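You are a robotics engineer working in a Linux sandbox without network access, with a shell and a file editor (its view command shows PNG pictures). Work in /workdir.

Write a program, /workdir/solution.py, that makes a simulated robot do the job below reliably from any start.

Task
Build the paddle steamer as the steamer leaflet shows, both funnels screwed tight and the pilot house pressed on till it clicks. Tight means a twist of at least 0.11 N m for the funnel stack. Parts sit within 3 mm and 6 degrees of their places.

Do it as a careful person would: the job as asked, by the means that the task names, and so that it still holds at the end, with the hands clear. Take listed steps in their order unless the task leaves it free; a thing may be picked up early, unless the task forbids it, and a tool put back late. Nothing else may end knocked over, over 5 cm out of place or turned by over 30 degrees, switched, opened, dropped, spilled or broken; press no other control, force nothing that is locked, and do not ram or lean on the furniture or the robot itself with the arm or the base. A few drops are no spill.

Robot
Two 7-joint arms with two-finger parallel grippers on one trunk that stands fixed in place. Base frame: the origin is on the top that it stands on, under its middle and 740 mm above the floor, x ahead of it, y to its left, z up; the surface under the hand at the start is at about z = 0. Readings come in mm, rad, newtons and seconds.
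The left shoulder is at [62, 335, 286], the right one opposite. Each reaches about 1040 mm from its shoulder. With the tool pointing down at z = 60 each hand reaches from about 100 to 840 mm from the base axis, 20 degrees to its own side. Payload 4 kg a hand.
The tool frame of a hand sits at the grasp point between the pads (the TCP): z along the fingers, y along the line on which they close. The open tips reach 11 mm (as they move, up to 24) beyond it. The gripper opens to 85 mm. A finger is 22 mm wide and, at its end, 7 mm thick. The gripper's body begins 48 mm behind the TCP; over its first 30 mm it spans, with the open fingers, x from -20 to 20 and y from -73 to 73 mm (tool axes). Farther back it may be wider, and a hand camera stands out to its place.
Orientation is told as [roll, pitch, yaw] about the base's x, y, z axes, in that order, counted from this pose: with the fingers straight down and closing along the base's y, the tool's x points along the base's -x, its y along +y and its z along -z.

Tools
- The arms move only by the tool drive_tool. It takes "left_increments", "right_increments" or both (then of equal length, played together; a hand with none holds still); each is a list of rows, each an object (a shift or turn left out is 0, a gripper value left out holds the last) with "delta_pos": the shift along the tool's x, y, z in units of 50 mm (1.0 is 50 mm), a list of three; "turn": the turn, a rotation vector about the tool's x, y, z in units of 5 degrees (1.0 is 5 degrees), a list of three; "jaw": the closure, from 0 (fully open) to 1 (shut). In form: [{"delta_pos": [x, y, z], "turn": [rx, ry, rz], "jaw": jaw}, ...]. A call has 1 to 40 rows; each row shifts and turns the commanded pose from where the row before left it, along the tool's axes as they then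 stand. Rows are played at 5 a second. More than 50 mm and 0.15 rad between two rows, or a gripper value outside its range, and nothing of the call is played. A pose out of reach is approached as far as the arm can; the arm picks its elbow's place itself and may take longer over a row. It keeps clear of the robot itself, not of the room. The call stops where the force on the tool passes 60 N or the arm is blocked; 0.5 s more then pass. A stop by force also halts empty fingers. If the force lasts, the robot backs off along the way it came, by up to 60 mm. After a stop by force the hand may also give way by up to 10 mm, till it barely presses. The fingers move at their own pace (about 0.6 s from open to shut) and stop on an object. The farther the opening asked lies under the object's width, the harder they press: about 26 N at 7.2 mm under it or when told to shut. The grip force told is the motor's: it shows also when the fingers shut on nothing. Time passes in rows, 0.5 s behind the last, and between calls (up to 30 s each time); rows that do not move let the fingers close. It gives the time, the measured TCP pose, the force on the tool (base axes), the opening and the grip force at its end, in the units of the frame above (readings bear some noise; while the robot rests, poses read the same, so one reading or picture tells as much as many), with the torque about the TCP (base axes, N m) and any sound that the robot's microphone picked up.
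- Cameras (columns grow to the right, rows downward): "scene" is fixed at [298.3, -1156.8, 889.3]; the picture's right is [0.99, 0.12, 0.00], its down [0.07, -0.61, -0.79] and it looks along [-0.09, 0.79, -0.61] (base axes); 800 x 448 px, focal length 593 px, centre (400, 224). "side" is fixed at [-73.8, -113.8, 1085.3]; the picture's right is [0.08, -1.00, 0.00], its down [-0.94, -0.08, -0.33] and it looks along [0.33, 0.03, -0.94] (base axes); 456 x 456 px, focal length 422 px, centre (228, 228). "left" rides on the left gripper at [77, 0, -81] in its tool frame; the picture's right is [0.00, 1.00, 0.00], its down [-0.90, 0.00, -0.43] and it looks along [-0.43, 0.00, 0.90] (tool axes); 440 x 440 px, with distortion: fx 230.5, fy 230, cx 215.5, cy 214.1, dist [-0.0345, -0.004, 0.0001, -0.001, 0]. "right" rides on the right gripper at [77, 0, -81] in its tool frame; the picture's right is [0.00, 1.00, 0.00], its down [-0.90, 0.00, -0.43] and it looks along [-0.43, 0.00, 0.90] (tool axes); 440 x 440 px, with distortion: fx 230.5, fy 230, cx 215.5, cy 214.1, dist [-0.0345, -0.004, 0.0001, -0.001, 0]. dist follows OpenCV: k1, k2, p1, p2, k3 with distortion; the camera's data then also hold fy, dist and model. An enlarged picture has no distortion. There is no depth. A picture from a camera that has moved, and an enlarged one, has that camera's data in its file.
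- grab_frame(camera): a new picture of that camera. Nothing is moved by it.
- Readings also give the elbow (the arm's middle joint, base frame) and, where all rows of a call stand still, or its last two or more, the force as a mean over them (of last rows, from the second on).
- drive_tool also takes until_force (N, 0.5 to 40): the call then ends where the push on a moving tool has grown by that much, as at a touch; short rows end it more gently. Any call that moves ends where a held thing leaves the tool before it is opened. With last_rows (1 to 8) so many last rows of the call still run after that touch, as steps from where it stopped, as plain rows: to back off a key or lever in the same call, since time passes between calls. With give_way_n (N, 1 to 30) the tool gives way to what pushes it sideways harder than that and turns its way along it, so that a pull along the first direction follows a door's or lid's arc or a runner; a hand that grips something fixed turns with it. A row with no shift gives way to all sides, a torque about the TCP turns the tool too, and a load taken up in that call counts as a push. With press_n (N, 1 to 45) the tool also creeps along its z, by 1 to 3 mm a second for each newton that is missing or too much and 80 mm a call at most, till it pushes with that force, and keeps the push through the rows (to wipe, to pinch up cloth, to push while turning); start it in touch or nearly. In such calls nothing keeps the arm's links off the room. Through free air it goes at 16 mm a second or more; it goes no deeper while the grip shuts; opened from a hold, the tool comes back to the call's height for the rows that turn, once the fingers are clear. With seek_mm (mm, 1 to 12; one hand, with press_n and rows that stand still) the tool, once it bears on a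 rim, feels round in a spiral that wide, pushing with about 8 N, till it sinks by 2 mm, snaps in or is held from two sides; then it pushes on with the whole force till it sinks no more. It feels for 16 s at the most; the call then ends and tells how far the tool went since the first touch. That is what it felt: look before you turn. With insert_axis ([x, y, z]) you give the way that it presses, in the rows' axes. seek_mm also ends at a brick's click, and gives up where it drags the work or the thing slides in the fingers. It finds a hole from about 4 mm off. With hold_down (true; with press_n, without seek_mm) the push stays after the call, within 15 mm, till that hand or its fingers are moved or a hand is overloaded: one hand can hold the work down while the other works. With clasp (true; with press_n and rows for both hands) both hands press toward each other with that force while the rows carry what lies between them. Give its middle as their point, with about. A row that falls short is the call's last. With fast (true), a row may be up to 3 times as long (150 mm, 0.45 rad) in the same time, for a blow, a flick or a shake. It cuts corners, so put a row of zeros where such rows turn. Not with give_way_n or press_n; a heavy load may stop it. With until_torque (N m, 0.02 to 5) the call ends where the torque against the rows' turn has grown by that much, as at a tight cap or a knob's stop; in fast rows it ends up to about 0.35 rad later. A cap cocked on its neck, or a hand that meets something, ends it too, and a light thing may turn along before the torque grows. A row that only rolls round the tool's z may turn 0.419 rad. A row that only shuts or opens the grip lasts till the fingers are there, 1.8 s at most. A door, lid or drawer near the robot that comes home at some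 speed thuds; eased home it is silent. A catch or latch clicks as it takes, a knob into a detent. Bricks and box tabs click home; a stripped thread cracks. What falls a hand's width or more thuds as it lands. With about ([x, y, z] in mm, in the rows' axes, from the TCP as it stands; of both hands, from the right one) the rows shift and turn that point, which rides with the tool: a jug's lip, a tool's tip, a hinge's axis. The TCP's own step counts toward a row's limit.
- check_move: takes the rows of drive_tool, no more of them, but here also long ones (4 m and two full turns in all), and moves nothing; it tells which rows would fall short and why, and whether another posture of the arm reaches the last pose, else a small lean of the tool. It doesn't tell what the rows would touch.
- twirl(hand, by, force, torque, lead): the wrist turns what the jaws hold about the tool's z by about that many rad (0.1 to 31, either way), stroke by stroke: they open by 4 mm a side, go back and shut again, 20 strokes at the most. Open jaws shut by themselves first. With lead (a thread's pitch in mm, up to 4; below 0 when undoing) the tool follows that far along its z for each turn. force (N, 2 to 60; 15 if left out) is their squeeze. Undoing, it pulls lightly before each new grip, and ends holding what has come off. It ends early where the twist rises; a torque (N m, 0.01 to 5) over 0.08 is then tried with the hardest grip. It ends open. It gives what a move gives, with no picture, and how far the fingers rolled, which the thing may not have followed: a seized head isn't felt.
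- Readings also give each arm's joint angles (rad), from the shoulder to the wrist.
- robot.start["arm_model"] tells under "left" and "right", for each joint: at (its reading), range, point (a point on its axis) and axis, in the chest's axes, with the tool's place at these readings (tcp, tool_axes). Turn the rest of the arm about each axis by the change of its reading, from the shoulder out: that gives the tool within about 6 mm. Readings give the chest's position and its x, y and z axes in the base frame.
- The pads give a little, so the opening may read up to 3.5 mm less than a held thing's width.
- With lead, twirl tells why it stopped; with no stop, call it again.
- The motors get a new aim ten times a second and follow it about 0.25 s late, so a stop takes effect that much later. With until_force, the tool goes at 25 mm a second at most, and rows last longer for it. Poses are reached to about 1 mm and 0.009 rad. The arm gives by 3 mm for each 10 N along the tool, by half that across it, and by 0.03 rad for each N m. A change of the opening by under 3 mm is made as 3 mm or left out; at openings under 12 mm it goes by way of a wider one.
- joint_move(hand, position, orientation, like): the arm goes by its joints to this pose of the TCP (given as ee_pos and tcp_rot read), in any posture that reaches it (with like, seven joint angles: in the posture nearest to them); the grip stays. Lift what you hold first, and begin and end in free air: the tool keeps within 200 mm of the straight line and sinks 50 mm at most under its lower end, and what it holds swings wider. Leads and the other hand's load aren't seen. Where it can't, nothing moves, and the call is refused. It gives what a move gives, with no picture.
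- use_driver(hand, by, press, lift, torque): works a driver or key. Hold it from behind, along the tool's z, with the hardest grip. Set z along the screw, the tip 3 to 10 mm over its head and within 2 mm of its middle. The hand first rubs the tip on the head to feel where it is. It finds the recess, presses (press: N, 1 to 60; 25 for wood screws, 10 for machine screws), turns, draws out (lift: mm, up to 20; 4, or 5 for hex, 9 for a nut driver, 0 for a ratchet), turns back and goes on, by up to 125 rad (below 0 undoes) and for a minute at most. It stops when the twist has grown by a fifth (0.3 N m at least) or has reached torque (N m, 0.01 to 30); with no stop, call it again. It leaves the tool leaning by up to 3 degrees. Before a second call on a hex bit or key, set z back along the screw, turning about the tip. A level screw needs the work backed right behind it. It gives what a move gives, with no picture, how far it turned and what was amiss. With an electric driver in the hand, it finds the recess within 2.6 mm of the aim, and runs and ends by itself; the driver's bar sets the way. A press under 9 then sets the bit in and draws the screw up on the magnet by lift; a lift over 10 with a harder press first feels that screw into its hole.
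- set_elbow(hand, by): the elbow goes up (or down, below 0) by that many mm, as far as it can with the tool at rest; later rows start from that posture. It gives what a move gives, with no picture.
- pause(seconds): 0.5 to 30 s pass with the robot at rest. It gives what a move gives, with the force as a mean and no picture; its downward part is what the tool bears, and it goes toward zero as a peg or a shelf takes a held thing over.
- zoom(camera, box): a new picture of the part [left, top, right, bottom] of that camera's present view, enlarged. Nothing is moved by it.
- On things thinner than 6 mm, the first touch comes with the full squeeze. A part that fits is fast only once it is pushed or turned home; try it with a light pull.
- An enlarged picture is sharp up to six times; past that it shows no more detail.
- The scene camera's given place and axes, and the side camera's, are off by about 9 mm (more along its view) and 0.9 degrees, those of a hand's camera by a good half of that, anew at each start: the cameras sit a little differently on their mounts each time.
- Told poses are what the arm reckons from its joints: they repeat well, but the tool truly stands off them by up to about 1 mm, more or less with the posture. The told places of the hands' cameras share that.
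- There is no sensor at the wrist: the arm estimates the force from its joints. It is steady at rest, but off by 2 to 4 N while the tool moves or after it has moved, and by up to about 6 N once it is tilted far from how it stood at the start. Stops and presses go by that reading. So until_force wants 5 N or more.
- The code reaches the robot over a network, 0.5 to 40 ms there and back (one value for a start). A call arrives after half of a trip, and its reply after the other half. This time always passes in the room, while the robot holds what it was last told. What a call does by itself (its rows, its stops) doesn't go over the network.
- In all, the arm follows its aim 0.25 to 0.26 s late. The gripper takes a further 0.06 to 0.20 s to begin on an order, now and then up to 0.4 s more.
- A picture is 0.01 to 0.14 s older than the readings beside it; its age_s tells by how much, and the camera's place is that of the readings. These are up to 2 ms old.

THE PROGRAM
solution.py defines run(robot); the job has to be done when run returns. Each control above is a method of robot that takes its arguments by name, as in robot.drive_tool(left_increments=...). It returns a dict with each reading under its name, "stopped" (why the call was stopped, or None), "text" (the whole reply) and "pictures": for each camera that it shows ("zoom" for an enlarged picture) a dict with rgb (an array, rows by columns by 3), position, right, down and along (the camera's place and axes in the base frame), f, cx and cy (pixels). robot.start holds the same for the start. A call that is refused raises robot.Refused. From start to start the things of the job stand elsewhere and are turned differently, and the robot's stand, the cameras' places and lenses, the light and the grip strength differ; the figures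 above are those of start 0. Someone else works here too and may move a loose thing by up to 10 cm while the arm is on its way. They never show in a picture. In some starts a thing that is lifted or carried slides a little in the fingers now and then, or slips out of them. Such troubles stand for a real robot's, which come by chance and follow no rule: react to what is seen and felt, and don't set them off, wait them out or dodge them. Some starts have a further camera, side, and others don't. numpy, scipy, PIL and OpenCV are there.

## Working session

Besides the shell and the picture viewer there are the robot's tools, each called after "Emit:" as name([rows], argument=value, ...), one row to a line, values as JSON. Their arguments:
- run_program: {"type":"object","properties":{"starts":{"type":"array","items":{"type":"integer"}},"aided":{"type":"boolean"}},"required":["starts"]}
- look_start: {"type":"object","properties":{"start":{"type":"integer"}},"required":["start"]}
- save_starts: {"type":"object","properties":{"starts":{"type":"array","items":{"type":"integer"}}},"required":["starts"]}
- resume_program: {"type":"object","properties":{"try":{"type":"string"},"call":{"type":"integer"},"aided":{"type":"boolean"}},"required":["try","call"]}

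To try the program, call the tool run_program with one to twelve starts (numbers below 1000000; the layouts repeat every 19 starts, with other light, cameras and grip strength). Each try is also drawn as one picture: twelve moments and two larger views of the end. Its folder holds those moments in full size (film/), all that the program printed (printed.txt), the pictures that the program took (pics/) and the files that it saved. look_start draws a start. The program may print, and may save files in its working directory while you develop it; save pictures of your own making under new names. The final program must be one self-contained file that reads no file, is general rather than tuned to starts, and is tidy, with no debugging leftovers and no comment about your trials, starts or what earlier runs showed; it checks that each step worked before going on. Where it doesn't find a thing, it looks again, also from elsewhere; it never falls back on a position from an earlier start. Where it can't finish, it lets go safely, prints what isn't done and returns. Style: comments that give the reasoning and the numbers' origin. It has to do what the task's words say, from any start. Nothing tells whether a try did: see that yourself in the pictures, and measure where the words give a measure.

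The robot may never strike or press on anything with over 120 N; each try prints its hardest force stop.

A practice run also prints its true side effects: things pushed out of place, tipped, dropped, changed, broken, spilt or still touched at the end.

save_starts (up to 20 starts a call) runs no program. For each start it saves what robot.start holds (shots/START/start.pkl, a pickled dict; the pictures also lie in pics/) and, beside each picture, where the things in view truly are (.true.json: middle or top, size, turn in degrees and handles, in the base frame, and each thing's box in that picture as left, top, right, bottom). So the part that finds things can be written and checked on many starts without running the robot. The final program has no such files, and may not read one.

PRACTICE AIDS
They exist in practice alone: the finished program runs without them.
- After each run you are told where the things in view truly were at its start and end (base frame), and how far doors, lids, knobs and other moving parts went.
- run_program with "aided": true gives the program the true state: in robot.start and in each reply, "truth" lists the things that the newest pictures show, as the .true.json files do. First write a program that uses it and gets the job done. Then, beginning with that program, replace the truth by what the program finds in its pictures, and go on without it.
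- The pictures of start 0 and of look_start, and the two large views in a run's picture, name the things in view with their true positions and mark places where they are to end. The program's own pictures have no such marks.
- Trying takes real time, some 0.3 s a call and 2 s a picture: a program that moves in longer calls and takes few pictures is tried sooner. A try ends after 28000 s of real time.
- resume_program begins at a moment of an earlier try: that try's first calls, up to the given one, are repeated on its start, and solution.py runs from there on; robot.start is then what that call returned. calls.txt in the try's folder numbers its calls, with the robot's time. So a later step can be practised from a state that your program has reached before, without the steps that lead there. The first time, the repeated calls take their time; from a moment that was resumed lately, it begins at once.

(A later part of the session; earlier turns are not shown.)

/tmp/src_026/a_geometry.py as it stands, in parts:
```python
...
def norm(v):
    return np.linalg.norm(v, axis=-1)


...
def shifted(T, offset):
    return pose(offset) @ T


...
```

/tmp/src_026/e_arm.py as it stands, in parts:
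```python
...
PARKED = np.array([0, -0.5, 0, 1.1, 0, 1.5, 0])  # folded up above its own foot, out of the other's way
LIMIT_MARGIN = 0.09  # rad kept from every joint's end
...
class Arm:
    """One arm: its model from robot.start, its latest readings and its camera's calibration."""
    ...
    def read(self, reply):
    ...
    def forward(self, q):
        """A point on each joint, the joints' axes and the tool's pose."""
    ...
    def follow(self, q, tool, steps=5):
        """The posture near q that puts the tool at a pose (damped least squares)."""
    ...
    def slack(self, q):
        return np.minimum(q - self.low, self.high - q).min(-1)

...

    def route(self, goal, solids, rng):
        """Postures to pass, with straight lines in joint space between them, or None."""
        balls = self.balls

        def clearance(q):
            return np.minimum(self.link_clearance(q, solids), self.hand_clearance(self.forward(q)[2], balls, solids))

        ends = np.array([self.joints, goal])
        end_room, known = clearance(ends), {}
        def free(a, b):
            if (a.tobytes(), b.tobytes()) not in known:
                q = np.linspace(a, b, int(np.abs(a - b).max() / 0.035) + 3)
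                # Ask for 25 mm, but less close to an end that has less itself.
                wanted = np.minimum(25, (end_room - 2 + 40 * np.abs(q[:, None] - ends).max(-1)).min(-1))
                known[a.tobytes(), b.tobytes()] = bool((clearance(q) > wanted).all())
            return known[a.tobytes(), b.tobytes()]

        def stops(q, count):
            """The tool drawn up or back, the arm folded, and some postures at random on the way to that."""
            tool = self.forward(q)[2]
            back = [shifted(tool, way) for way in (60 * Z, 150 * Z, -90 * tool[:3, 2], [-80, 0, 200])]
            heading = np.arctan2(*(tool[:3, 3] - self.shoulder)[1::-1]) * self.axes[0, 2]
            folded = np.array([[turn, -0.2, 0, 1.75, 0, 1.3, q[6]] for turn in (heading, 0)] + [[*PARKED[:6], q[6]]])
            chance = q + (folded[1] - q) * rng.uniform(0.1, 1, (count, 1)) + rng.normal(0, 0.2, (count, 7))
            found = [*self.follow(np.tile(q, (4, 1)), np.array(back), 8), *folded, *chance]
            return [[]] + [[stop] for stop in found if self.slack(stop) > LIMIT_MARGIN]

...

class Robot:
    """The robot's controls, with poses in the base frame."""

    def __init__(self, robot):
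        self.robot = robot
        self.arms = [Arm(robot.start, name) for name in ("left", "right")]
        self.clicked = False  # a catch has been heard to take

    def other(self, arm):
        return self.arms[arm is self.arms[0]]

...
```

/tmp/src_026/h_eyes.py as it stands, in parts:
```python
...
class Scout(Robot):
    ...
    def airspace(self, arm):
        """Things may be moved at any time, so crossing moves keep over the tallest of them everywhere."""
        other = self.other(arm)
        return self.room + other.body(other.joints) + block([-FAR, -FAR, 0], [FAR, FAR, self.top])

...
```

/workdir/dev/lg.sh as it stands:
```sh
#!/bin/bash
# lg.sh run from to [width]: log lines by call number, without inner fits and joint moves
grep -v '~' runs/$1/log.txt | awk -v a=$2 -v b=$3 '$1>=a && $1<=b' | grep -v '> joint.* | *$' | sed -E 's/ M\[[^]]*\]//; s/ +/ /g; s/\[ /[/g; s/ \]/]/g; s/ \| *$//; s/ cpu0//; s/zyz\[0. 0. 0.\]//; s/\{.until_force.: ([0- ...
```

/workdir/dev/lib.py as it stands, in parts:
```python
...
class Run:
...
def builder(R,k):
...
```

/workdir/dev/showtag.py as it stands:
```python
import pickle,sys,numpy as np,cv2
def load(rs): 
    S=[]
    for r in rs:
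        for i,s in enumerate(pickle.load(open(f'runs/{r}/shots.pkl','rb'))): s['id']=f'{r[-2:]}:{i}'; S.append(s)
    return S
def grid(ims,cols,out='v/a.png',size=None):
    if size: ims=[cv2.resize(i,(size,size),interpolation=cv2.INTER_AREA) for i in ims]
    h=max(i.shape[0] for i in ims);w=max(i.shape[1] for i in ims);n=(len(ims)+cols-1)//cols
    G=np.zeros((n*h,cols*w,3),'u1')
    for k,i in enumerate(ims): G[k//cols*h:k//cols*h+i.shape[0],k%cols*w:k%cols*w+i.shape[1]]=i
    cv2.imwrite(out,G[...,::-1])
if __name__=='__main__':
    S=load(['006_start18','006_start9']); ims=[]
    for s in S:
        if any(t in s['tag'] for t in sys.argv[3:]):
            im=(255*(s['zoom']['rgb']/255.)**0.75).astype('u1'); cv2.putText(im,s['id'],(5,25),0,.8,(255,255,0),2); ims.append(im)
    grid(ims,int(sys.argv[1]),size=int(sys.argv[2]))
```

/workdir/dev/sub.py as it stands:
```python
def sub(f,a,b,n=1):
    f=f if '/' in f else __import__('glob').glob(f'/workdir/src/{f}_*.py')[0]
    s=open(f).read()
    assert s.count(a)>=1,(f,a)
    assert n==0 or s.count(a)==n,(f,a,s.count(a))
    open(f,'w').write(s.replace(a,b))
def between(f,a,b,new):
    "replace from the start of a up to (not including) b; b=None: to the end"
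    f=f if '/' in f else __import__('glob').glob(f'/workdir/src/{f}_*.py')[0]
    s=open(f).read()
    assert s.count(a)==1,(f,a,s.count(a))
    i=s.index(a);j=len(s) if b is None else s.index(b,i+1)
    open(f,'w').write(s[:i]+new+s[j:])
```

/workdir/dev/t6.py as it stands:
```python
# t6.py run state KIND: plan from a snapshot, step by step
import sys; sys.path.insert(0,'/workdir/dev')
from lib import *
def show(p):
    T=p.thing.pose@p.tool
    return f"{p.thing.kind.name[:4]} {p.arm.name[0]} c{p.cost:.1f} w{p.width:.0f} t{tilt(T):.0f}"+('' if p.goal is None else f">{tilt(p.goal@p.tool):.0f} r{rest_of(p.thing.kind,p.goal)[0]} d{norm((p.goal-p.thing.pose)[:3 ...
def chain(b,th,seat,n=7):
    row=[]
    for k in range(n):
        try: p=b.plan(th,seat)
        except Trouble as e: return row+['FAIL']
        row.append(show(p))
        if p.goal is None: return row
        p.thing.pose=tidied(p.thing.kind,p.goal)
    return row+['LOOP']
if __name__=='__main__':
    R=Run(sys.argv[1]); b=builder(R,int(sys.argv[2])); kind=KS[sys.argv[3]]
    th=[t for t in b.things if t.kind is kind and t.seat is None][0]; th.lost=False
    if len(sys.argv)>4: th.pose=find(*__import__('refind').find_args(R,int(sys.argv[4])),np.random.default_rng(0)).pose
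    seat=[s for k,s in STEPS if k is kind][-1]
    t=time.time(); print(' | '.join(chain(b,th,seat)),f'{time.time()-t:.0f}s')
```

```bash
cd /workdir && cmp solution.py dev/final_026.py && echo tidy; grep -v '~' runs/031_start123/log.txt | grep -v ' fit ' | awk '$1>=125 && $1<=190 || $1>=262 && $1<=332' | sed -E 's/ F\[.*//; s/ +/ /g' | cut -c1-170 | head -150; cat dev/why.py dev/t7.py
```

```text
tidy
 125 396.4 e1501 find BARREL None
 126 399.2 > joint r 0 [ 323.1 -278. 323.5] tilt18 gap85.0/0
 127 404.7 > joint r 0 [ 187.2 -402.7 237.6] tilt18 gap85.0/0
 129 407.1 > joint r 0 [ 379.6 -327.9 408.2] tilt17 gap85.0/0
 130 410.0 > joint r 0 [ 184.9 -272.2 227.8] tilt24 gap85.0/0
 131 410.0 e1807 find BARREL [ -49.6 -426.6 11.3] [ -49.6 -426.6 11.3] zyz[ 9.8 90. 165. ] merit=0.91
 132 434.3 > joint r 0 [ 55.9 -546.1 331. ] tilt17 gap85.0/0
 133 437.1 > joint r 0 [-204.2 -351.9 349.8] tilt33 gap85.0/0
 134 439.8 > joint r 0 [-123.9 -352.8 149.9] tilt33 gap85.0/0
 136 440.7 > drive r 1 [-124. -353.2 159.5] tilt33 gap85.0/0
 137 442.8 > joint r 0 [ -76.6 -325.4 150.6] tilt33 gap85.0/0
 138 442.8 e1870 find BARREL [ -49.8 -426.1 11.3] [ -49.8 -426.1 11.3] zyz[ 9. 90. 180.] merit=1.35
 138 442.8 # build_in BARREL [106. 16. 33.5] zyz[0. 0. 0.]
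 138 442.8 # offset BARREL@[372. 357. 24.] [106. 16. 33.5] zyz[0. 0. 0.]
 138 442.8 = offset 307.32 -9.88 0.07 0.00 cpu0
 138 442.8 # offset BARREL@[372. 357. 24.] [106. 16. 33.5] zyz[0. 0. 0.]
 138 442.8 = offset 307.32 -9.88 0.07 0.00 cpu0
 138 442.8 # plan BARREL@[372. 357. 24.] [106. 16. 33.5] zyz[0. 0. 0.]
 138 442.8 = plan plan BARREL left cost 5.8 w22.4 tip[-0. 0. -5.] tilt0 direct cpu1
 138 442.8 # pick_up plan BARREL left cost 5.8 w22.4 tip[-0. 0. -5.] tilt0 direct
 138 442.8 # reach plan BARREL left cost 5.8 w22.4 tip[-0. 0. -5.] tilt0 direct
 139 451.1 > drive r 1 [ -76.8 -325.8 159.3] tilt33 gap85.0/0
 139 451.1 !! reach NoWay the right arm has no free way s0 
 139 451.1 # regain BARREL@[372. 357. 24.]
 139 451.1 e1871 find BARREL None
 139 451.1 !! regain NoWay the right arm has no free way s1 
 139 451.1 # regain BARREL@[372. 357. 24.]
 140 454.6 > joint r 0 [-333.4 -536.9 368.2] tilt30 gap85.0/0
 141 459.0 > joint r 0 [ 94. -721.9 594.2] tilt47 gap85.0/0
 142 463.3 > joint r 0 [ 302.6 -328.2 758.2] tilt60 gap85.0/0
 143 466.9 > joint l 0 [344.1 318.6 244.4] tilt10 gap85.0/0
 144 466.9 e2052 find BARREL [371.8 356.4 24.1] [371.8 356.4 24.1] zyz[ 86.2 0. -108.2] merit=1.02
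 145 478.0 > joint l 0 [368.1 384.4 152.7] tilt10 gap85.0/0
 147 480.7 > joint l 0 [371.7 367. 155.5] tilt6 gap85.0/0
 148 480.7 e2114 find BARREL [371.7 357. 24.6] [371.7 357. 24.6] zyz[-26.7 0. -24. ] merit=1.39
 148 480.7 # offset BARREL@[372. 357. 25.] [106. 16. 33.5] zyz[0. 0. 0.]
 148 480.7 = offset 307.62 -9.25 0.04 0.00 cpu0
 148 480.7 # offset BARREL@[372. 357. 25.] [106. 16. 33.5] zyz[0. 0. 0.]
 148 480.7 = offset 307.62 -9.25 0.04 0.00 cpu0
 148 480.7 # plan BARREL@[372. 357. 25.] [106. 16. 33.5] zyz[0. 0. 0.]
 148 480.7 = plan plan BARREL left cost 5.2 w22.4 tip[ 0. 0. -4.] tilt0 direct cpu1
 148 480.7 # pick_up plan BARREL left cost 5.2 w22.4 tip[ 0. 0. -4.] tilt0 direct
 148 480.7 # reach plan BARREL left cost 5.2 w22.4 tip[ 0. 0. -4.] tilt0 direct
 149 487.9 > joint l 0 [371.9 356.9 146.7] tilt0 gap85.0/0
 151 493.0 > drive l 16 {'until_force': 12.0} [371.3 357.5 73. ] tilt0 gap38.4/0
 153 496.6 > drive l 7 {'until_force': 12.0} [370.9 357.2 43.3] tilt0 gap38.4/0
 155 500.3 > drive l 1 [371. 357.1 43.5] tilt0 gap22.1/30
 156 500.3 e2151+2 grip BARREL change [ 0.12 -0.65 -0.05 0.05 0.13 0. ] share 0.92 best 0.92
 157 501.8 > drive l 4 [371.3 356.9 58.4] tilt0 gap22.1/30
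 158 503.5 > drive l 6 [370.6 356.7 170.4] tilt0 gap22.1/30
 158 503.5 # fit_on left [106. 16. 33.5] zyz[0. 0. 0.]
 159 507.0 > joint l 0 [242.8 80. 170.1] tilt0 gap22.1/30
 159 507.0 # side_look left HULL@[324. 147. 54.]
 160 508.2 > joint l 0 [284.6 37.2 170.4] tilt0 gap22.1/30
 163 509.6 > joint l 0 [242.4 79.4 170.6] tilt0 gap22.1/29
 163 509.6 = side_look .. cpu0
 164 509.6 e2155+2 grip BARREL change [-1.14 0.89 -0.62 -0.18 0.31 -0. ] share 0.91 best 0.91
 167 515.1 > drive l 23 {'until_force': 12.0} [241.8 77. 64.4] tilt0 gap22.1/30
 168 515.1 e2160+2 grip BARREL change [-0.1 0.03 0.03 0.04 0.09 -0. ] share 0.90 best 0.90
 171 516.4 > drive l 2 {'until_force': 12.0} [241.8 76.9 62.4] tilt0 gap22.1/30
 171 516.4 # feel_down left [241.7 77.5 52.8] zyz[-66.6 179.8 -53.3] 5.50
 172 520.0 > drive l 14 {'until_force': 8.0} [241.6 77.4 52.4] tilt0 gap22.1/30
 172 520.0 = feel_down -0.41 cpu0
 173 520.0 e2165+20 grip BARREL change [ 0.62 -0.1 -0.54 0.09 1.71 -0. ] share 0.86 best 0.87
 173 520.0 # let_go left 22.40
 174 522.1 > drive l 1 [241.7 77.3 52.4] tilt0 gap38.7/0
 174 522.1 # look_over left BARREL@[242. 77. 34.]
 176 523.8 > drive l 6 [241.5 77.8 159.6] tilt0 gap38.7/0
 179 523.8 # offset BARREL@[242. 77. 35.] [106. 16. 33.5] zyz[0. 0. 0.]
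 179 523.8 = offset 0.72 1.11 1.95 0.00 cpu0
 179 523.8 = build_in True cpu25
 179 523.8 # review
 180 525.5 > drive l 1 [241.5 77.7 159.1] tilt0 gap85.0/0
 181 527.8 > joint l 0 [313.7 125.2 148.9] tilt30 gap85.0/0
 183 528.6 > drive l 1 [314.1 124.4 164.9] tilt30 gap85.0/0
 184 530.6 > joint l 0 [289.6 57.1 167.7] tilt18 gap85.0/0
 185 530.6 # offset BARREL@[243. 77. 35.] [106. 16. 33.5] zyz[0. 0. 0.]
 185 530.6 = offset 0.52 0.57 0.95 0.00 cpu0
 185 530.6 # build_in BARREL [106. -16. 33.5] zyz[0. 0. 0.]
 185 530.6 # offset BARREL@[ -50. -426. 11.] [106. -16. 33.5] zyz[0. 0. 0.]
 185 530.6 = offset 597.96 -24.06 89.82 1.23 cpu0
 185 530.6 # offset BARREL@[ -50. -426. 11.] [106. -16. 33.5] zyz[0. 0. 0.]
 185 530.6 = offset 597.96 -24.06 89.82 1.23 cpu0
 185 530.6 # plan BARREL@[ -50. -426. 11.] [106. -16. 33.5] zyz[0. 0. 0.]
 185 530.6 !! plan Trouble there is no room to take hold of the barrel s2 
 185 530.6 # regain BARREL@[ -50. -426. 11.]
 186 541.4 > joint l 0 [397. 269.8 654.7] tilt44 gap85.0/0
 187 543.1 > joint l 0 [302.6 329.3 758.5] tilt60 gap85.0/0
 188 548.0 > joint r 0 [ 78.5 -524.1 357.5] tilt7 gap85.0/0
 189 549.8 > joint r 0 [ 4. -453.3 286.7] tilt10 gap85.0/0
 263 815.9 > joint r 0 [ 213.8 -299.4 287.5] tilt24 gap85.0/0
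 264 821.1 > joint r 0 [ 157.5 -227.8 212.1] tilt33 gap85.0/0
 265 821.1 e3311 find BARREL [ -49.3 -425.6 11.3] [ -49.3 -425.6 11.3] zyz[ 10.2 90. 165. ] merit=0.93
 266 840.1 > joint r 0 [ 168.1 -180.3 287.7] tilt33 gap85.0/0
 267 849.9 > joint r 0 [-116.2 -303.4 235.4] tilt29 gap85.0/0
 268 851.4 > joint r 0 [ -96.9 -343.3 156.8] tilt30 gap85.0/0
 270 852.3 > joint r 0 [ -97. -343.4 156.9] tilt30 gap85.0/0
 271 852.3 e3353 find BARREL [ -50. -426.1 11.3] [ -50. -426.1 11.3] zyz[-171. 90. -180.] merit=1.42
 271 852.3 # offset BARREL@[ -50. -426. 11.] [106. -16. 33.5] zyz[0. 0. 0.]
 271 852.3 = offset 598.10 -23.99 89.82 1.22 cpu0
 271 852.3 # offset BARREL@[ -50. -426. 11.] [106. -16. 33.5] zyz[0. 0. 0.]
 271 852.3 = offset 598.10 -23.99 89.82 1.22 cpu0
 271 852.3 # plan BARREL@[ -50. -426. 11.] [106. -16. 33.5] zyz[0. 0. 0.]
 271 852.3 = plan plan BARREL left cost 48.9 w0 tip[-1. 12. 50.1] tilt77 [ 0.2 -426.1 11.3] zyz[-171. 90. 180.] cpu6
 271 852.3 # slide plan BARREL left cost 48.9 w0 tip[-1. 12. 50.1] tilt77 [ 0.2 -426.1 11.3] zyz[-171. 90. 180.]
 271 852.3 # reach plan BARREL left cost 48.9 w0 tip[-1. 12. 50.1] tilt77 [ 0.2 -426.1 11.3] zyz[-171. 90. 180.]
 271 852.3 !! reach NoWay the right arm has no free way s4 
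 271 852.3 # regain BARREL@[ -50. -426. 11.]
 272 866.7 > joint r 0 [-126.7 -313.2 310.1] tilt24 gap85.0/0
 273 868.1 > joint r 0 [-104.8 -343. 227.7] tilt24 gap85.0/0
 275 869.1 > joint r 0 [-104.8 -343. 227.5] tilt24 gap85.0/0
 276 869.1 e3413 find BARREL [ -50.3 -426.5 11.1] [ -50.3 -426.5 11.1] zyz[ 9.1 90. 180. ] merit=1.34
 276 869.1 # offset BARREL@[ -50. -427. 11.] [106. -16. 33.5] zyz[0. 0. 0.]
 276 869.1 = offset 598.59 -24.22 89.82 1.24 cpu0
 276 869.1 # offset BARREL@[ -50. -427. 11.] [106. -16. 33.5] zyz[0. 0. 0.]
 276 869.1 = offset 598.59 -24.22 89.82 1.24 cpu0
 276 869.1 # plan BARREL@[ -50. -427. 11.] [106. -16. 33.5] zyz[0. 0. 0.]
 276 869.1 = plan plan BARREL left cost 47.4 w0 tip[ -3. -13. -54.8] tilt113 [ 4.8 -426.5 11.1] zyz[ 9.1 90. 180. ] cpu5
 276 869.1 # slide plan BARREL left cost 47.4 w0 tip[ -3. -13. -54.8] tilt113 [ 4.8 -426.5 11.1] zyz[ 9.1 90. 180. ]
 276 869.1 # reach plan BARREL left cost 47.4 w0 tip[ -3. -13. -54.8] tilt113 [ 4.8 -426.5 11.1] zyz[ 9.1 90. 180. ]
 277 881.9 > joint r 0 [-104.8 -342.8 377.1] tilt24 gap85.0/0
 278 886.5 > joint r 0 [136.1 -91.8 563.1] tilt28 gap85.0/0
 279 889.7 > joint r 0 [ 302.2 -328.6 758.5] tilt60 gap85.0/0
 279 889.7 !! reach NoWay the left arm can't get there s5 
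 279 889.7 # regain BARREL@[ -50. -427. 11.]
 280 895.1 > joint r 0 [ 77.6 -524.5 357.2] tilt6 gap85.0/0
 281 896.8 > joint r 0 [ 3.5 -453.6 286.4] tilt10 gap85.0/0
 283 899.4 > joint r 0 [ 15.3 -463.5 375. ] tilt10 gap85.0/0
 284 910.4 > joint r 0 [ -98. -369.6 387. ] tilt18 gap85.0/0
 285 912.7 > joint r 0 [ -98. -369.3 237.2] tilt18 gap85.0/0
 286 912.7 e3616 find BARREL None
 287 944.2 > joint r 0 [ -98.2 -369.5 296.9] tilt18 gap85.0/0
 288 947.9 > joint r 0 [ 17.7 -646.4 399.8] tilt12 gap85.0/0
 289 951.0 > joint r 0 [ 324.6 -455.1 683.9] tilt48 gap85.0/0
 290 952.4 > joint r 0 [ 302.1 -328.2 758.6] tilt60 gap85.0/0
 291 954.8 > joint l 0 [329.8 410.3 369.9] tilt0 gap85.0/0
 294 957.0 > joint l 0 [330.2 270. 369.5] tilt0 gap85.0/0
 297 959.0 > joint l 0 [329.5 129.7 369.4] tilt0 gap85.0/0
 300 961.6 > joint l 0 [302.9 329.3 758.7] tilt60 gap85.0/0
 301 964.0 > joint r 0 [ 329.6 -369.8 369.8] tilt0 gap85.0/0
 304 966.2 > joint r 0 [ 330.2 -235. 369.6] tilt0 gap85.0/0
 307 968.1 > joint r 0 [329.7 -99.7 369.8] tilt0 gap85.0/0
 309 968.1 e3708 find BARREL None
 310 999.1 > joint r 0 [ 212.5 -300.2 228.1] tilt24 gap85.0/0
 312 1000.6 > joint r 0 [ 212.8 -299.8 288.2] tilt24 gap85.0/0
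 313 1005.9 > joint r 0 [ 157.7 -227.6 211.7] tilt33 gap85.0/0
 314 1005.9 e3907 find BARREL [ -49.1 -425.8 11.3] [ -49.1 -425.8 11.3] zyz[-170.1 90. 180. ] merit=0.94
 315 1027.0 > joint r 0 [ 168.2 -179.2 287.1] tilt33 gap85.0/0
 316 1036.7 > joint r 0 [-115.6 -303. 234.7] tilt30 gap85.0/0
 317 1038.2 > joint r 0 [ -96.7 -343.5 156.7] tilt30 gap85.0/0
# why.py run state KIND: where the planner's candidates die
import sys; sys.path.insert(0,'/workdir/dev')
from lib import *
R=Run(sys.argv[1]); b=builder(R,int(sys.argv[2])); kind=KS[sys.argv[3]]
th=[t for t in b.things if t.kind is kind and t.seat is None][int(sys.argv[4]) if len(sys.argv)>4 else 0]; th.lost=False
for t in b.things:
    if t.seat is None: print(t.kind.name,t.middle.round(1),'tilt',degrees_between(t.pose[:3,2],Z).round(1),'yaw',np.degrees(np.arctan2(t.pose[1,0],t.pose[0,0])).round(),'LOST'*bool(t.lost),end='; ')
print()
th.pose=tidied(kind,th.pose)
tools,widths,costs=grips(kind,rest_of(kind,th.pose)[0]>0); picks=th.pose@tools
keep=(tilt(picks)<62)&(np.abs(picks[:,2,1])<.45); picks,widths=picks[keep],widths[keep]
for a in b.arms:
    sol=b.solids(a,th); high=risen(picks,hand_balls(FULL_OPEN),b.top+30)
    q,c=a.postures(np.stack([high,nudged(picks,difference(high,picks)/2),picks],1),sol)
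    hc=a.hand_clearance(high,hand_balls(40),sol)>8
    room=np.zeros(len(picks))
    for w in np.unique(widths): room[widths==w]=np.minimum(room_round(picks[widths==w],w,sol+a.column),room_round(picks[widths==w],w+4,sol+a.column))
    ok=np.isfinite(c)
    print(a.name,len(picks),'posture',ok.sum(),'high',hc.sum(),'room',(room>1.5).sum(),'best room',room.max().round(1),'posture&high',(ok&hc).sum(),'best room then',room[ok&hc].max(initial=-99).round(1),'all',(ok&hc&(room>1.5)).sum(), 'tilts',np.unique(tilt(picks[ok&hc&(room>1.5)]).round(-1)))
# t7.py seed count: planner coverage for parts lying at random near the hull
import sys; sys.path.insert(0,'/workdir/dev')
from lib import *
from t6 import chain
W=pickle.load(open('dev/worlds.pkl','rb'))
def truth_pose(t,K):
    R=rot(Z,rad(t['yaw']))
    if t['tilt']>20 and K is not WHEEL: R=R@rot(Y,rad(t['tilt']))
    return pose(np.array(t['centre'])-R@K.shape.middle,R)
def case(seed):
    rng=np.random.default_rng(seed); r=RUNS[rng.integers(len(RUNS))]
    n=int(r[-2:]);st=pickle.load(open(f'/workdir/shots/{n%19}/start.pkl','rb'))
    class Fake: start=st;Refused=KeyError
    B=Builder(Fake)
    for a in B.arms: a.joints=PARKED.copy();a.tool=a.forward(a.joints)[2]
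    B.room=TRUNK+Solids(*[x[2:] for x in W[r][0]])
    for t in pickle.load(open(r+'/truth.pkl','rb')):
        K=KINDS.get(t['name'])
        if K: B.things.append(Thing(K,tidied(K,truth_pose(t,K))))
    B.hull=[t for t in B.things if t.kind is HULL][0]; step=rng.integers(len(STEPS))
    for K,seat in STEPS[:step+1]:
        th=[t for t in B.things if t.kind is K and t.seat is None][0]; th.seat=seat; th.pose=B.hull.pose@seat
    th.seat=None; S=B.room+B.arms[0].column+B.arms[1].column+solids_of(B.standing(th))
    for _ in range(3000):
        ups=K.rests[rng.choice(len(K.rests),p=np.array([.6,.1,.3]) if len(K.rests)==3 and K.shape.radius>45 else None)]
        R=rot(Z,rng.uniform(0,6.3) if rng.random()<.6 else rng.normal(0,.15))@swing(ups[rng.integers(len(ups))],Z); R=B.hull.pose[:3,:3]@R
        c=apply(B.hull.pose,(seat[:3,3]*[1,1,0]+[rng.normal(0,70),rng.normal(0,80),0])[None])[0] if rng.random()<.8 else np.array([rng.uniform(60,600),rng.uniform(-600,700),0])
        T=pose(c*[1,1,0]-R@K.shape.middle*[1,1,0],R); T=shifted(T,-apply(T,K.shape.corners)[:,2].min()*Z)
        for z in (0,9,24):
            P=shifted(T,z*Z); pts=apply(P,np.vstack([K.shape.corners,K.shape.points]))
            if S.clearance(pts+.6*Z,reach=2).min()>0:
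                if S.clearance(c*[1,1,0]+(z-1)*Z+QUARTERS[:,0]*3).max()<0: th.pose=P; return B,th,seat,n
                break
if __name__=='__main__':
    for seed in range(int(sys.argv[1]),int(sys.argv[1])+int(sys.argv[2])):
        B,th,seat,n=case(seed); t=time.time(); loc=apply(inverse(B.hull.pose),th.middle[None])[0]
        head=f"{seed} L{n%19} {th.kind.name[:4]} r{rest_of(th.kind,th.pose)[0]} at{th.middle.round()} hull{loc.round()}"
        print(head,' | '.join(chain(B,th,seat)),f'{time.time()-t:.0f}s',flush=True)
```

```bash
cd /workdir && cat dev/lib.py | head -60; cat > dev/turns.py <<'E'
import sys; sys.path.insert(0,'/workdir/dev')
import glob,pickle,re,numpy as np
for d in sorted(glob.glob('/workdir/runs/02[1-7]*')):
    try: ev=pickle.load(open(d+'/events.pkl','rb'))['events']
    except Exception: continue
    H=[e['out'][0] for e in ev if e.get('kind')=='HULL' and e['out'][1]>.75]
    yaw=np.unwrap([np.arctan2(T[1,0],T[0,0]) for T in H]); L=open(d+'/log.txt').read()
    w=re.findall(r'# tighten|= wrench (\S+)',L)
    print(d[14:],f'{np.degrees(yaw[-1]-yaw[0]):6.1f}',' '.join(x or '|' for x in w))
E
python3 dev/turns.py
```

```text
import sys,pickle,glob,time,json,os;sys.path.insert(0,'/workdir/dev')
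for _f in sorted(glob.glob('/workdir/src/*.py')): exec(compile(open(_f).read(),_f,'exec'))
from showtag import grid
np.set_printoptions(precision=2,suppress=True,linewidth=200)
RUNS=sorted(glob.glob('/workdir/runs/00[89]_*'))
KINDS={'steamer hull':HULL,'saloon block':SALOON,'promenade deck':DECK,'berth block':BERTH,'steamer roof':ROOF,'paddle wheel':WHEEL,'toy barrel':BARREL,'toy flagstaff':FLAGSTAFF,'funnel stack':FUNNEL,'pilot house':HOUSE,'fittings board':TRAY,'deck board':TRAY}
def loadviews(r):
    n=int(r.split('start')[1]);st=pickle.load(open(f'/workdir/shots/{n%19}/start.pkl','rb'));arms={h:Arm(st,h) for h in ('left','right')};out=[];last=None
    for a in arms.values(): a.joints=PARKED.copy();a.tool=a.forward(a.joints)[2]
    for s in pickle.load(open(r+'/shots.pkl','rb')):
        a=arms[s['hand']]
        if np.abs(a.joints-s['q']).max()>.01: a.tool=pose(*s['pose']);a.joints=np.array(s['q'])
        a.gap=s['gap'];v=View(a,s['zoom'],arms['left'].column+arms['right'].column);v.tag=s['tag'];out.append(v)
    for a in arms.values(): a.balance=colour_balance([v for v in out if v.arm is a and v.tag=='tile'])
    return arms,out,pickle.load(open(r+'/truth.pkl','rb'))
def overlay(v,items,k=1,gamma=.8,crop=None):
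    im=(255*(v.rgb/255.)**gamma).astype('u1');im=cv2.resize(im,None,fx=k,fy=k,interpolation=2)
    for sh,T in items:
        m=v.edges(sh,T,1,Solids())
        if m is None: continue
        for u in v.project(m[0])[0]: cv2.circle(im,tuple(int(x) for x in ((u+.5)*k-.5)*16),10,(0,255,255),-1,cv2.LINE_AA,4)
    return im
KS=dict(HULL=HULL, TRAY=TRAY, WHEEL=WHEEL, BARREL=BARREL, FUNNEL=FUNNEL, HOUSE=HOUSE, FLAGSTAFF=FLAGSTAFF, SALOON=SALOON, DECK=DECK, BERTH=BERTH, ROOF=ROOF)
def dd(A,B): return (difference(A,B)*[1,1,1,57.3,57.3,57.3]).round(2)
class Run:
    def __init__(s,name):
        s.dir=sorted(glob.glob(f'/workdir/runs/*{name}'))[-1];d=pickle.load(open(s.dir+'/events.pkl','rb'));s.V,s.E=d['views'],d['events']
        s.files=sorted(glob.glob(s.dir+'/pics/*_zoom.png'),key=lambda f:int(os.path.basename(f).split('_')[0]));s.n=int(s.dir.split('start')[1])
        st=pickle.load(open(f'/workdir/shots/{s.n%19}/start.pkl','rb'));s.arms={h:Arm(st,h) for h in ('left','right')};s.cache={}
        for e in s.E:
            for h,(c,b) in e['cal'].items(): s.arms[h].camera_error,s.arms[h].balance=c,b
    def view(s,i):
        if i not in s.cache:
            d=s.V[i];a=s.arms[d['arm']];a.tool=d['tool'];s.cache[i]=View(a,dict(d['picture'],rgb=cv2.imread(s.files[i])[...,::-1].copy()),Solids(*d['screen']))
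        return s.cache[i]
    def args(s,k):
        e=s.E[k]
        return KS[e['kind']].shape,e['T'],[s.view(i) for i in e['views']],e['span'],Solids(*e['others']),e['prior'],e['ground'] and Solids(*e['ground'])
    def draw(s,k,which=None,T=None,z=1):
        e=s.E[k];out=[]
        for i in (e['views'] if which is None else np.array(e['views'])[which]):
            v=s.view(i);im=(255*(v.rgb/255.)**.75).astype('u1');im=cv2.resize(im,None,fx=z,fy=z,interpolation=2)
            if 'find' in e: items=[(KS[n].shape,P,Solids()) for n,P in e['known']]+([(KS[e['find']].shape,e['out'],Solids())] if e['out'] is not None else [])
            else: items=[(KS[e['kind']].shape,e['out'][0] if T is None else T,Solids(*e['others']))]
            for sh,P,o in items:
                m=v.edges(sh,P,1,o)
                if m is None: continue
                for u,off,w,sc in zip(v.project(m[0])[0],m[2],m[3],m[4]): cv2.circle(im,tuple(int(x) for x in ((u+.5)*z-.5)*16),16,(0,255,255) if abs(off)<max(sc,.4) and w>.2 else (255,0,255),-1,cv2.LINE_AA,4)
            cv2.putText(im,f'e{k} v{i}',(4,16),0,.55,(255,255,0),1);out.append(im)
        return out
def builder(R,k):
    "a Builder in the state of snapshot k"
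    d=pickle.load(open(R.dir+'/events.pkl','rb'))['states'][k]
    class Fake: start=pickle.load(open(f'/workdir/shots/{R.n%19}/start.pkl','rb'));Refused=KeyError
    b=Builder(Fake);b.room=Solids(*[np.array(x,float) for x in d['room']])
    for n,T,seat,lost in d['things']: t=Thing(KS[n],T);t.seat,t.lost=seat,lost;b.things.append(t)
    b.hull=b.things[0]
    for a,s in zip(b.arms,d['arms']):
        vars(a).update(s);a.held=None if s['held'] is None else b.things[s['held']]
    return b
021_start57   -0.7 | 0.08 0.15 0.10 0.14 0.13 0.15 | 0.17 0.17
021_start58   -1.5 | 0.11 0.20 | 0.25
021_start59  -10.9 | 0.15 0.19 | 0.28
021_start60   -1.3 | 0.10 0.22 | 0.17 0.16
021_start61   -2.5 | 0.14 0.12 0.15 0.16 | 0.20
021_start62   -1.5 | 0.10 0.33 | 0.18 0.18
021_start66   -0.2 
021_start67   -6.0 | 0.19 0.19 | 0.16 0.18
021_start69   -7.4 | 0.14 0.24 | 0.30
021_start72   -3.2 | 0.15 0.22 | 0.16 0.13 0.26
021_start73  -12.9 | 0.14 0.17 | 0.22
021_start75  -13.0 | 0.11 0.12 0.31 | 0.20
022_start78   -0.0 
022_start79   -2.8 | 0.12 0.14 0.16 | 0.20
022_start80   -2.2 | 0.17 0.19 | 0.22
022_start82   -2.9 | 0.18 0.21 | 0.24
022_start83   -3.8 | 0.09 0.22 | 0.30
022_start85  -15.3 | 0.15 0.29 | 0.25
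022_start86    0.6 | 0.16 0.14 0.19 | 0.23
022_start87    0.1 
022_start88   -7.0 | 0.15 0.29 | 0.17 0.28
022_start89   -5.6 | 0.10 0.16 0.28 | 0.14 0.18
022_start92   -8.1 | 0.11 0.25 | 0.31
022_start93   -4.0 | 0.13 0.15 0.27 | 0.14 0.20
023_start100   -0.1 
023_start101   -2.6 | 0.14 0.21 | 0.20 0.17
023_start102    0.6 
023_start103   -3.5 | 0.09 0.21 | 0.21
023_start104   -1.1 | 0.10 0.22 | 0.16 0.16
023_start105   -0.1 
023_start106   -5.3 | 0.11 0.16 0.26 | 0.23
023_start107   -5.3 | 0.18 0.32 | 0.35
024_start108   -0.4 
024_start109  -18.9 | 0.10 0.22 | 0.18 0.28
024_start110   -5.1 | 0.12 0.19 0.27 | 0.24
024_start111   -9.8 | 0.21 | 0.26
024_start112   -0.1 
024_start113   -0.0 
024_start114   -2.5 | 0.15 0.22 | 0.14 0.19 0.18
024_start115   -0.4 
025_start115   -1.5 | 0.08 0.20 | 0.16 0.21
025_start116   -5.9 | 0.15 0.16 | 0.15 0.17
025_start117   -5.9 | 0.15 0.17 | 0.19 0.22
025_start118   -7.6 | 0.08 0.22 | 0.25
025_start119   -3.8 | 0.20 | 0.26
025_start120    0.2 | 0.11 0.26 | 0.18 0.19
025_start121   -0.8 | 0.14 0.29 | 0.16 0.18
025_start122   -7.1 | 0.13 0.27 | 0.15 0.23
027_start123  -12.4 | 0.13 0.27 | 0.17 0.21
```

```bash
cd /workdir && for d in runs/02[2-7]*; do [ -f $d/log.txt ] && { echo -n "${d#runs/}: "; awk '/# build_in/{on=($5=="FLAGSTAFF")} /# review/{on=0} /# offset/{fl=($5~/FLAG/)} on&&/# fit_on/{printf " fit"} fl&&/= offset/&&$5<5{s=sprintf(" %s%.1f",on?"":"R",$8); if(s!=last)printf "%s",s; last=s}' $d/log.txt; echo; }; done | paste - - | column -t -s$'\t' | cut -c1-170; sed -n '/^FLAG/,/^$/p' src/c_parts.py; grep -n -i "flag" src/c_parts.py
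```

```text
FLAG_TIP = 23.8  # from the staff's axis
LEVELS = np.array([0.0, 9.0, 17.0, 24.0])  # the heights of the table, the boards, their rails and the hull
ALONG_Y = rot(X, -np.pi / 2)
QUARTERS = rot(Z, rad([0, 90, 180, 270]))
ANY_TURN = rot(Z, rad(np.arange(0, 360, 15)))
HALF_TURNS = np.array([np.eye(3), rot(Z, np.pi), rot(X, np.pi), rot(Y, np.pi)])

11:FLAG_TIP = 23.8  # from the staff's axis
152:def flagstaff_kind():
154:    pieces.append(box(RED, 52.5, 68, -1, 1, 2.5, FLAG_TIP, taper=(0.02, 1), axes=rot(Y, -np.pi / 2)))
155:    # Upright, the flag passes between the fingers only edge on. Lying, it is moved by its foot or its staff,
161:    return Kind("flagstaff", pieces, 1.5, WOOD, [[Z], [Y, -Y, X, -X]], pinches, alike=ANY_TURN[::2], entry=10)
171:FUNNEL, HOUSE, FLAGSTAFF = funnel_kind(), house_kind(), flagstaff_kind()
190:    (FUNNEL, (POSTS[0], 0, 96)), (FUNNEL, (POSTS[1], 0, 96)), (FLAGSTAFF, (144, 0, 24)), (HOUSE, (44, 0, 96)))]bash: column: command not found
```

```bash
cd /workdir && for d in runs/02[2-7]*; do [ -f $d/log.txt ] && { echo -n "${d#runs/}:"; awk '/# build_in/{on=($5=="FLAGSTAFF")} /# review/{on=0} /# offset/{fl=($5~/FLAG/)} on&&/# fit_on/{printf " fit"} fl&&/= offset/&&$5<5{s=sprintf(" %s%.1f",on?"":"R",$8); if(s!=last)printf "%s",s; last=s}' $d/log.txt; echo; }; done | grep fit | paste - - - | cut -c1-200; sed -n 150,165p src/c_parts.py; n=$(grep -n 'fit_on' runs/027_start123/log.txt | awk -F: '{print $2}' | awk '{print $1}' | tail -3 | head -1); bash dev/lg.sh 027_start123 540 600 170 | grep -v ' fit ' | head -60
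```

```text
022_start79: fit 1.6 R1.9	022_start80: fit 2.4 R2.4	022_start82: fit 0.5 R0.1
022_start83: fit 0.1 R0.4	022_start85: fit 0.1 R0.1	022_start86: fit 13.9 fit 1.2 R1.2
022_start88: fit 0.2 R0.3	022_start89: fit 0.7 R0.7	022_start92: fit 3.8 R3.8
022_start93: fit 3.2 R3.9	023_start101: fit 2.5 R0.3	023_start103: fit 0.3 R0.2 R0.0
023_start104: fit 5.8 fit 0.5 R0.2	023_start107: fit 0.1 R0.1	024_start109: fit 3.0 R2.5
024_start110: fit 4.7 fit 0.9 R4.2	024_start111: fit 3.2 R3.1	024_start114: fit 2.5 R2.4 R2.5
025_start115: fit 1.9 R1.8	025_start116: fit 0.3 R0.4	025_start117: fit 7.0 fit 2.7 R2.8
025_start118: fit 1.0 R1.2	025_start119: fit 1.9 R1.5	025_start120: fit 1.2 R1.1
025_start121: fit 0.2 R0.1	025_start122: fit 4.6 fit 0.4 R0.7	027_start123: fit 0.4 R0.3


def flagstaff_kind():
    pieces = turned(WOOD, [(0, 7), (16, 7), (19.2, 2.5), (70, 2.5)]) + mouth(3.25, 0)
    pieces.append(box(RED, 52.5, 68, -1, 1, 2.5, FLAG_TIP, taper=(0.02, 1), axes=rot(Y, -np.pi / 2)))
    # Upright, the flag passes between the fingers only edge on. Lying, it is moved by its foot or its staff,
    # and stood up by one corner of the pads on the staff, as the other corner has to clear the table in the end.
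    pinches = [round_pinches(14, 0, 16)[k] for k in (0, 1, 11)]
    for axes in rot(Z, rad(np.arange(0, 360, 6))):
        pinches += [Pinch(5, ([0], np.arange(22, 50)), ([1, 3], [26, 32]), axes, 0.06, (45, 55, 70, 90), lying=True),
                    Pinch(14, ([0], np.arange(17)), ([0], [3, 9]), axes, 0.45, (75, 90, 105), lying=True)]
    return Kind("flagstaff", pieces, 1.5, WOOD, [[Z], [Y, -Y, X, -X]], pinches, alike=ANY_TURN[::2], entry=10)


def board_kind():
    pieces = [box(BOARD, -130, 130, -140, 140, 0, 9), *peg(3, 9, 18, 85, 95)]
 540 1046.8 e2252+20 grip FLAGSTAFF change [0.3 0.12 -0.21 0.22 0.33 0.46] share 0.79 best 0.82
 541 1048.8 > drive r 4 [372.8 -84.3 54.3] tilt0 gap13.6/30 F[-0.1 -1.4 0.3] err[0.24 -0.24 0.52]
 542 1050.9 > drive r 8 [372.2 -84. 208.3] tilt0 gap13.6/30 F[0.2 -1.4 0.7] err[-0.36 0.06 1.22]
 542 1050.9 # fit_on right [144. 0. 24.] 
 543 1053.2 # side_look right HULL@[314. 147. 53.]
 547 1057.0 = side_look .. cpu1
 548 1057.0 e2275+2 grip FLAGSTAFF change [-0.63 0.49 -0.16 -0.55 -0.53 -0.09] share 0.88 best 0.93
 551 1064.1 > drive r 29 u12 [179.5 98. 69.7] tilt0 gap13.6/29 F[-0.2 -1.2 0.9] err[0.13 -0.48 -0.8]
 552 1064.1 e2281+2 grip FLAGSTAFF change [-0.21 0.07 0.16 0.1 -0.36 0.27] share 0.90 best 0.90
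 555 1065.2 > drive r 2 u12 [179.6 98.8 66.7] tilt0 gap13.6/30 F[0.1 -1.9 1.8] err[0.24 0.45 -0.96]
 555 1065.2 # feel_down right [179.4 98.4 54.7] zyz[-178.6 179.7 176.4] 10
 556 1069.6 > drive r 18 u8 [179.1 98.4 54.2] tilt0 gap13.6/30 F[0.1 -0.4 1.2] err[-0.26 0.05 3.54] STOP stopped in row 18 (right hand): the force on the tool changed by 
 556 1069.6 = feel_down -0.46
 557 1069.6 e2284+2 grip FLAGSTAFF change [-0.1 -0.03 -0. -0.29 -0.12 -0.2] share 0.91 best 0.91
 557 1069.6 # let_go right 14
 558 1070.6 > drive r 1 [179.1 98.4 54.1] tilt0 gap29.6/0 F[-0.2 -0.2 0.7] err[0. 0. -0.1]
 558 1070.6 # look_over right FLAGSTAFF@[187. 101. 59.]
 560 1072.8 > drive r 8 [180.6 98.3 201.1] tilt0 gap29.6/0 F[-0.6 -1. -0.5] err[1.5 -0.1 0.81]
 563 1072.8 # offset FLAGSTAFF@[187. 101. 59.] [144. 0. 24.] 
 563 1072.8 = offset 0.77 0.08 0.13 0.44
 563 1072.8 = build_in False cpu52
 563 1072.8 # build_in HOUSE [44. 0. 96.] 
 563 1072.8 # offset HOUSE@[409. -330. 14.] [44. 0. 96.] 
 563 1072.8 = offset 467.69 -83.42 86.69 22.30
 563 1072.8 # offset HOUSE@[409. -330. 14.] [44. 0. 96.] 
 563 1072.8 = offset 467.69 -83.42 86.69 22.30
 563 1072.8 # plan HOUSE@[409. -330. 14.] [44. 0. 96.] 
 563 1072.8 = plan plan HOUSE right cost 5.1 w26 tip[-7. -0. 12.] tilt90 [387.1 -192.5 22.] zyz[-30. 86. 180.] cpu4
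 563 1072.8 # pick_up plan HOUSE right cost 5.1 w26 tip[-7. -0. 12.] tilt90 [387.1 -192.5 22.] zyz[-30. 86. 180.]
 563 1072.8 # reach plan HOUSE right cost 5.1 w26 tip[-7. -0. 12.] tilt90 [387.1 -192.5 22.] zyz[-30. 86. 180.]
 564 1079.0 > drive r 1 [180.5 98. 200.4] tilt0 gap84.8/0 F[0.4 -1.4 0.5] err[1.4 -0.4 0.11]
 567 1089.1 > drive r 29 u12 [410.7 -327.3 63.8] tilt5 gap42.4/0 F[0.7 0. 2.3] err[0.23 -0.19 -0.06]
 569 1091.5 > drive r 8 u12 [410.3 -327.3 29.2] tilt4 gap42.4/0 F[0.4 0.2 1.] err[0.14 0.16 -0.4]
 571 1093.6 > drive r 1 [410.2 -327.5 29.4] tilt4 gap25.9/30 F[-0.6 0.1 1.4] err[0.04 -0.04 -0.2]
 572 1093.6 e2315+20 grip HOUSE change [-0.11 -0.05 -0.26 0.18 1.1 -0.03] share 0.88 best 0.89
 573 1095.5 > drive r 4 [410.7 -327.5 44.1] tilt4 gap25.9/30 F[0. -0.7 1.3] err[0.54 -0.04 -0.5]
 574 1097.8 > drive r 9 [410. -327.9 207.9] tilt4 gap25.9/30 F[0.1 -2. -0.2] err[-0.16 -0.44 0.4]
 574 1097.8 # set_down right [387.1 -192.5 22.] zyz[-30. 86. 180.]
 576 1100.9 e2336+20 grip HOUSE change [-0.3 0.09 0.33 0.01 -0.27 -0.09] share 0.87 best 0.87
 577 1108.0 > drive r 30 u12 [396.3 -198.4 64.1] tilt5 gap25.9/30 F[-0.5 -1.7 0.7] err[0.41 -0.71 0.08]
 578 1108.0 e2357+20 grip HOUSE change [-0.26 -0.11 0.5 0.02 -0.07 0.07] share 0.87 best 0.87
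 579 1110.1 > drive r 5 u12 [396.6 -197.9 47.8] tilt5 gap25.9/30 F[0.5 -0.8 1.3] err[0.9 -0.45 0.32]
 579 1110.1 # feel_down right [395.7 -197.5 37.5] zyz[-29.2 175.2 0.8] 0
 580 1113.8 > drive r 15 u8 [396.4 -197.6 38.3] tilt5 gap25.9/30 F[0. 0.2 2.2] err[0.7 -0.15 4.82] STOP stopped in row 15 (right hand): the force on the tool changed by a
 580 1113.8 = feel_down 0.82
 580 1113.8 # let_go right 26
 581 1114.7 > drive r 1 [396.4 -197.6 38.3] tilt5 gap41.9/0 F[0. 0.4 1.8] err[0. 0. 0.]
 581 1114.7 # offset HOUSE@[401. -200. 22.] [44. 0. 96.] 
 581 1114.7 = offset 343.47 -75.75 87.89 32.61
 581 1114.7 # offset HOUSE@[401. -200. 22.] [44. 0. 96.] 
 581 1114.7 = offset 343.47 -75.75 87.89 32.61
 581 1114.7 # plan HOUSE@[401. -200. 22.] [44. 0. 96.] 
 581 1114.7 = plan plan HOUSE right cost 11.2 w30 tip[-0.9 0. 17.5] tilt60 [400. -200. 9.] zyz[120. 0. 0.]
 581 1114.7 # pick_up plan HOUSE right cost 11.2 w30 tip[-0.9 0. 17.5] tilt60 [400. -200. 9.] zyz[120. 0. 0.]
 581 1114.7 # reach plan HOUSE right cost 11.2 w30 tip[-0.9 0. 17.5] tilt60 [400. -200. 9.] zyz[120. 0. 0.]
 582 1117.5 > drive r 9 [395.6 -197.2 200.3] tilt5 gap41.9/0 F[-0.1 -0.7 0.3] err[-0.8 0.4 0.22]
 583 1118.6 > drive r 1 [395.5 -197.2 200.] tilt5 gap85.0/0 F[0.2 -0.7 0.] err[-0.9 0.4 -0.08]
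 587 1134.3 > drive r 27 u12 [410.5 -205.5 74.5] tilt26 gap46.4/0 F[0.7 -1.1 0.2] err[-0.61 0.1 -0.3]
 589 1136.5 > drive r 8 u12 [410.2 -205. 43.4] tilt26 gap46.4/0 F[1.6 0.3 0.6] err[-0.4 0.23 -0.04]
 591 1138.2 > drive r 1 [410.3 -205.1 43.7] tilt26 gap30.1/30 F[1.6 0.3 0.8] err[-0.3 0.13 0.26]
```

```bash
cd /workdir && export OMP_NUM_THREADS=1 OPENBLAS_NUM_THREADS=1 && cp -r src /tmp/src_026b && python3 - <<'E'
import sys; sys.path.insert(0,'dev')
from sub import between
s=open('src/e_arm.py').read()
i=s.index('    def route(self'); j=s.index('\n\nclass Robot')
import textwrap
open('dev/old_route.py','w').write(textwrap.dedent(s[i:j]).replace('def route','def old_route'))
between('e','        def stops(q, count):','\n\nclass Robot','''        def stops(q):
            """The tool drawn up or back, and the arm folded."""
            tool = self.forward(q)[2]
            back = [shifted(tool, way) for way in (60 * Z, 150 * Z, -90 * tool[:3, 2], [-80, 0, 200])]
            heading = np.arctan2(*(tool[:3, 3] - self.shoulder)[1::-1]) * self.axes[0, 2]
            folded = np.array([[turn, -0.2, 0, 1.75, 0, 1.3, q[6]] for turn in (heading, 0)] + [[*PARKED[:6], q[6]]])
            found = [*self.follow(np.tile(q, (4, 1)), np.array(back), 8), *folded]
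            return [[]] + [[stop] for stop in found if self.slack(stop) > LIMIT_MARGIN]

        outs, ins = ([[end, *stop] for stop in stops(end)] for end in ends)
        routes = [out + way_in[::-1] for out, way_in in itertools.product(outs, ins)]
        for route in sorted(routes, key=lambda r: (np.abs(np.diff(r, axis=0)).max(1) + 0.3).sum()):
            legs = list(zip(route, route[1:]))
            if all(free(a, b) for a, b in legs[::2] + legs[1::2]):
                return route[1:]

        # Failing those, the ways from both ends grow towards random postures till two of them meet.
        outs, ins = ([way for way in ways if free(way[0], way[-1])] for ways in (outs, ins))
        for _ in range(250):
            ways, others = sorted((outs, ins), key=len)
            aim = rng.dirichlet([0.5] * 3) @ [*ends, PARKED] + rng.normal(0, 0.6, 7)
            way = min(ways, key=lambda way: norm(way[-1] - aim))
            step = way[-1] + (aim - way[-1]) * min(1, rng.uniform(0.2, 1) / norm(aim - way[-1]))
            if self.slack(step) > LIMIT_MARGIN and free(way[-1], step):
                ways.append(way + [step])
                other = min(others, key=lambda way: norm(way[-1] - step))
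                if free(step, other[-1]):
                    route = (ways[-1] + other[::-1])[::1 if ways is outs else -1]
                    for k in reversed(range(1, len(route) - 1)):  # leave out the stops that aren't needed
                        if free(route[k - 1], route[k + 1]):
                            del route[k]
                    return route[1:]
        return None
''')
E
cat > dev/t8.py <<'E'
# t8.py: old and new router on saved stuck states
import sys; sys.path.insert(0,'/workdir/dev')
from lib import *
exec(open('/workdir/dev/old_route.py').read())
R=Run('031_start123')
for k in (0,4,7,8,20):
    b=builder(R,k); a=b.arms[1]; S=b.airspace(a); print(k,a.joints,a.tool[:3,3].round())
    for name,f in (('old',old_route),('new',Arm.route)):
        out=[]
        for seed in range(5):
            t=time.process_time(); r=f(a,PARKED,S,np.random.default_rng(seed))
            out.append(f"{'--' if r is None else len(r)}/{time.process_time()-t:.1f}s")
        print('  ',name,*out,flush=True)
E
python3 dev/t8.py
```

```text
0 [-1.7  -0.39  2.06  2.45 -0.06  0.93  2.74] [ -77. -326.  159.]
   old --/0.1s --/0.1s --/0.1s --/0.1s --/0.1s
   new 2/0.1s 2/0.1s 2/0.1s 2/0.2s 2/0.1s
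4 [ 0.23 -0.37 -2.11  2.35 -0.49  1.18 -2.45] [ -97. -343.  157.]
   old --/0.4s --/0.3s --/0.5s --/0.3s --/0.3s
   new 3/0.2s 4/0.2s 3/0.1s 4/0.1s 4/0.4s
7 [ 1.28  0.37 -1.27  2.25 -0.05  1.19  2.69] [ -77. -299.  212.]
   old --/0.4s --/0.3s --/0.3s --/0.4s --/0.4s
   new 3/0.4s 5/0.4s 4/0.2s 2/0.1s 2/0.2s
8 [ 1.44  0.61 -1.59  2.21  0.17  1.22  2.61] [ -98. -318.  218.]
   old --/0.5s --/0.4s --/0.5s --/0.5s --/0.5s
   new 3/0.3s 4/0.4s 4/0.3s 2/0.2s 2/0.2s
20 [ 1.44  0.61 -1.59  2.2   0.17  1.22  2.61] [ -98. -317.  219.]
   old --/0.5s --/0.4s --/0.4s --/0.4s --/0.5s
   new 3/0.3s 4/0.4s 4/0.3s 2/0.2s 2/0.2s
```

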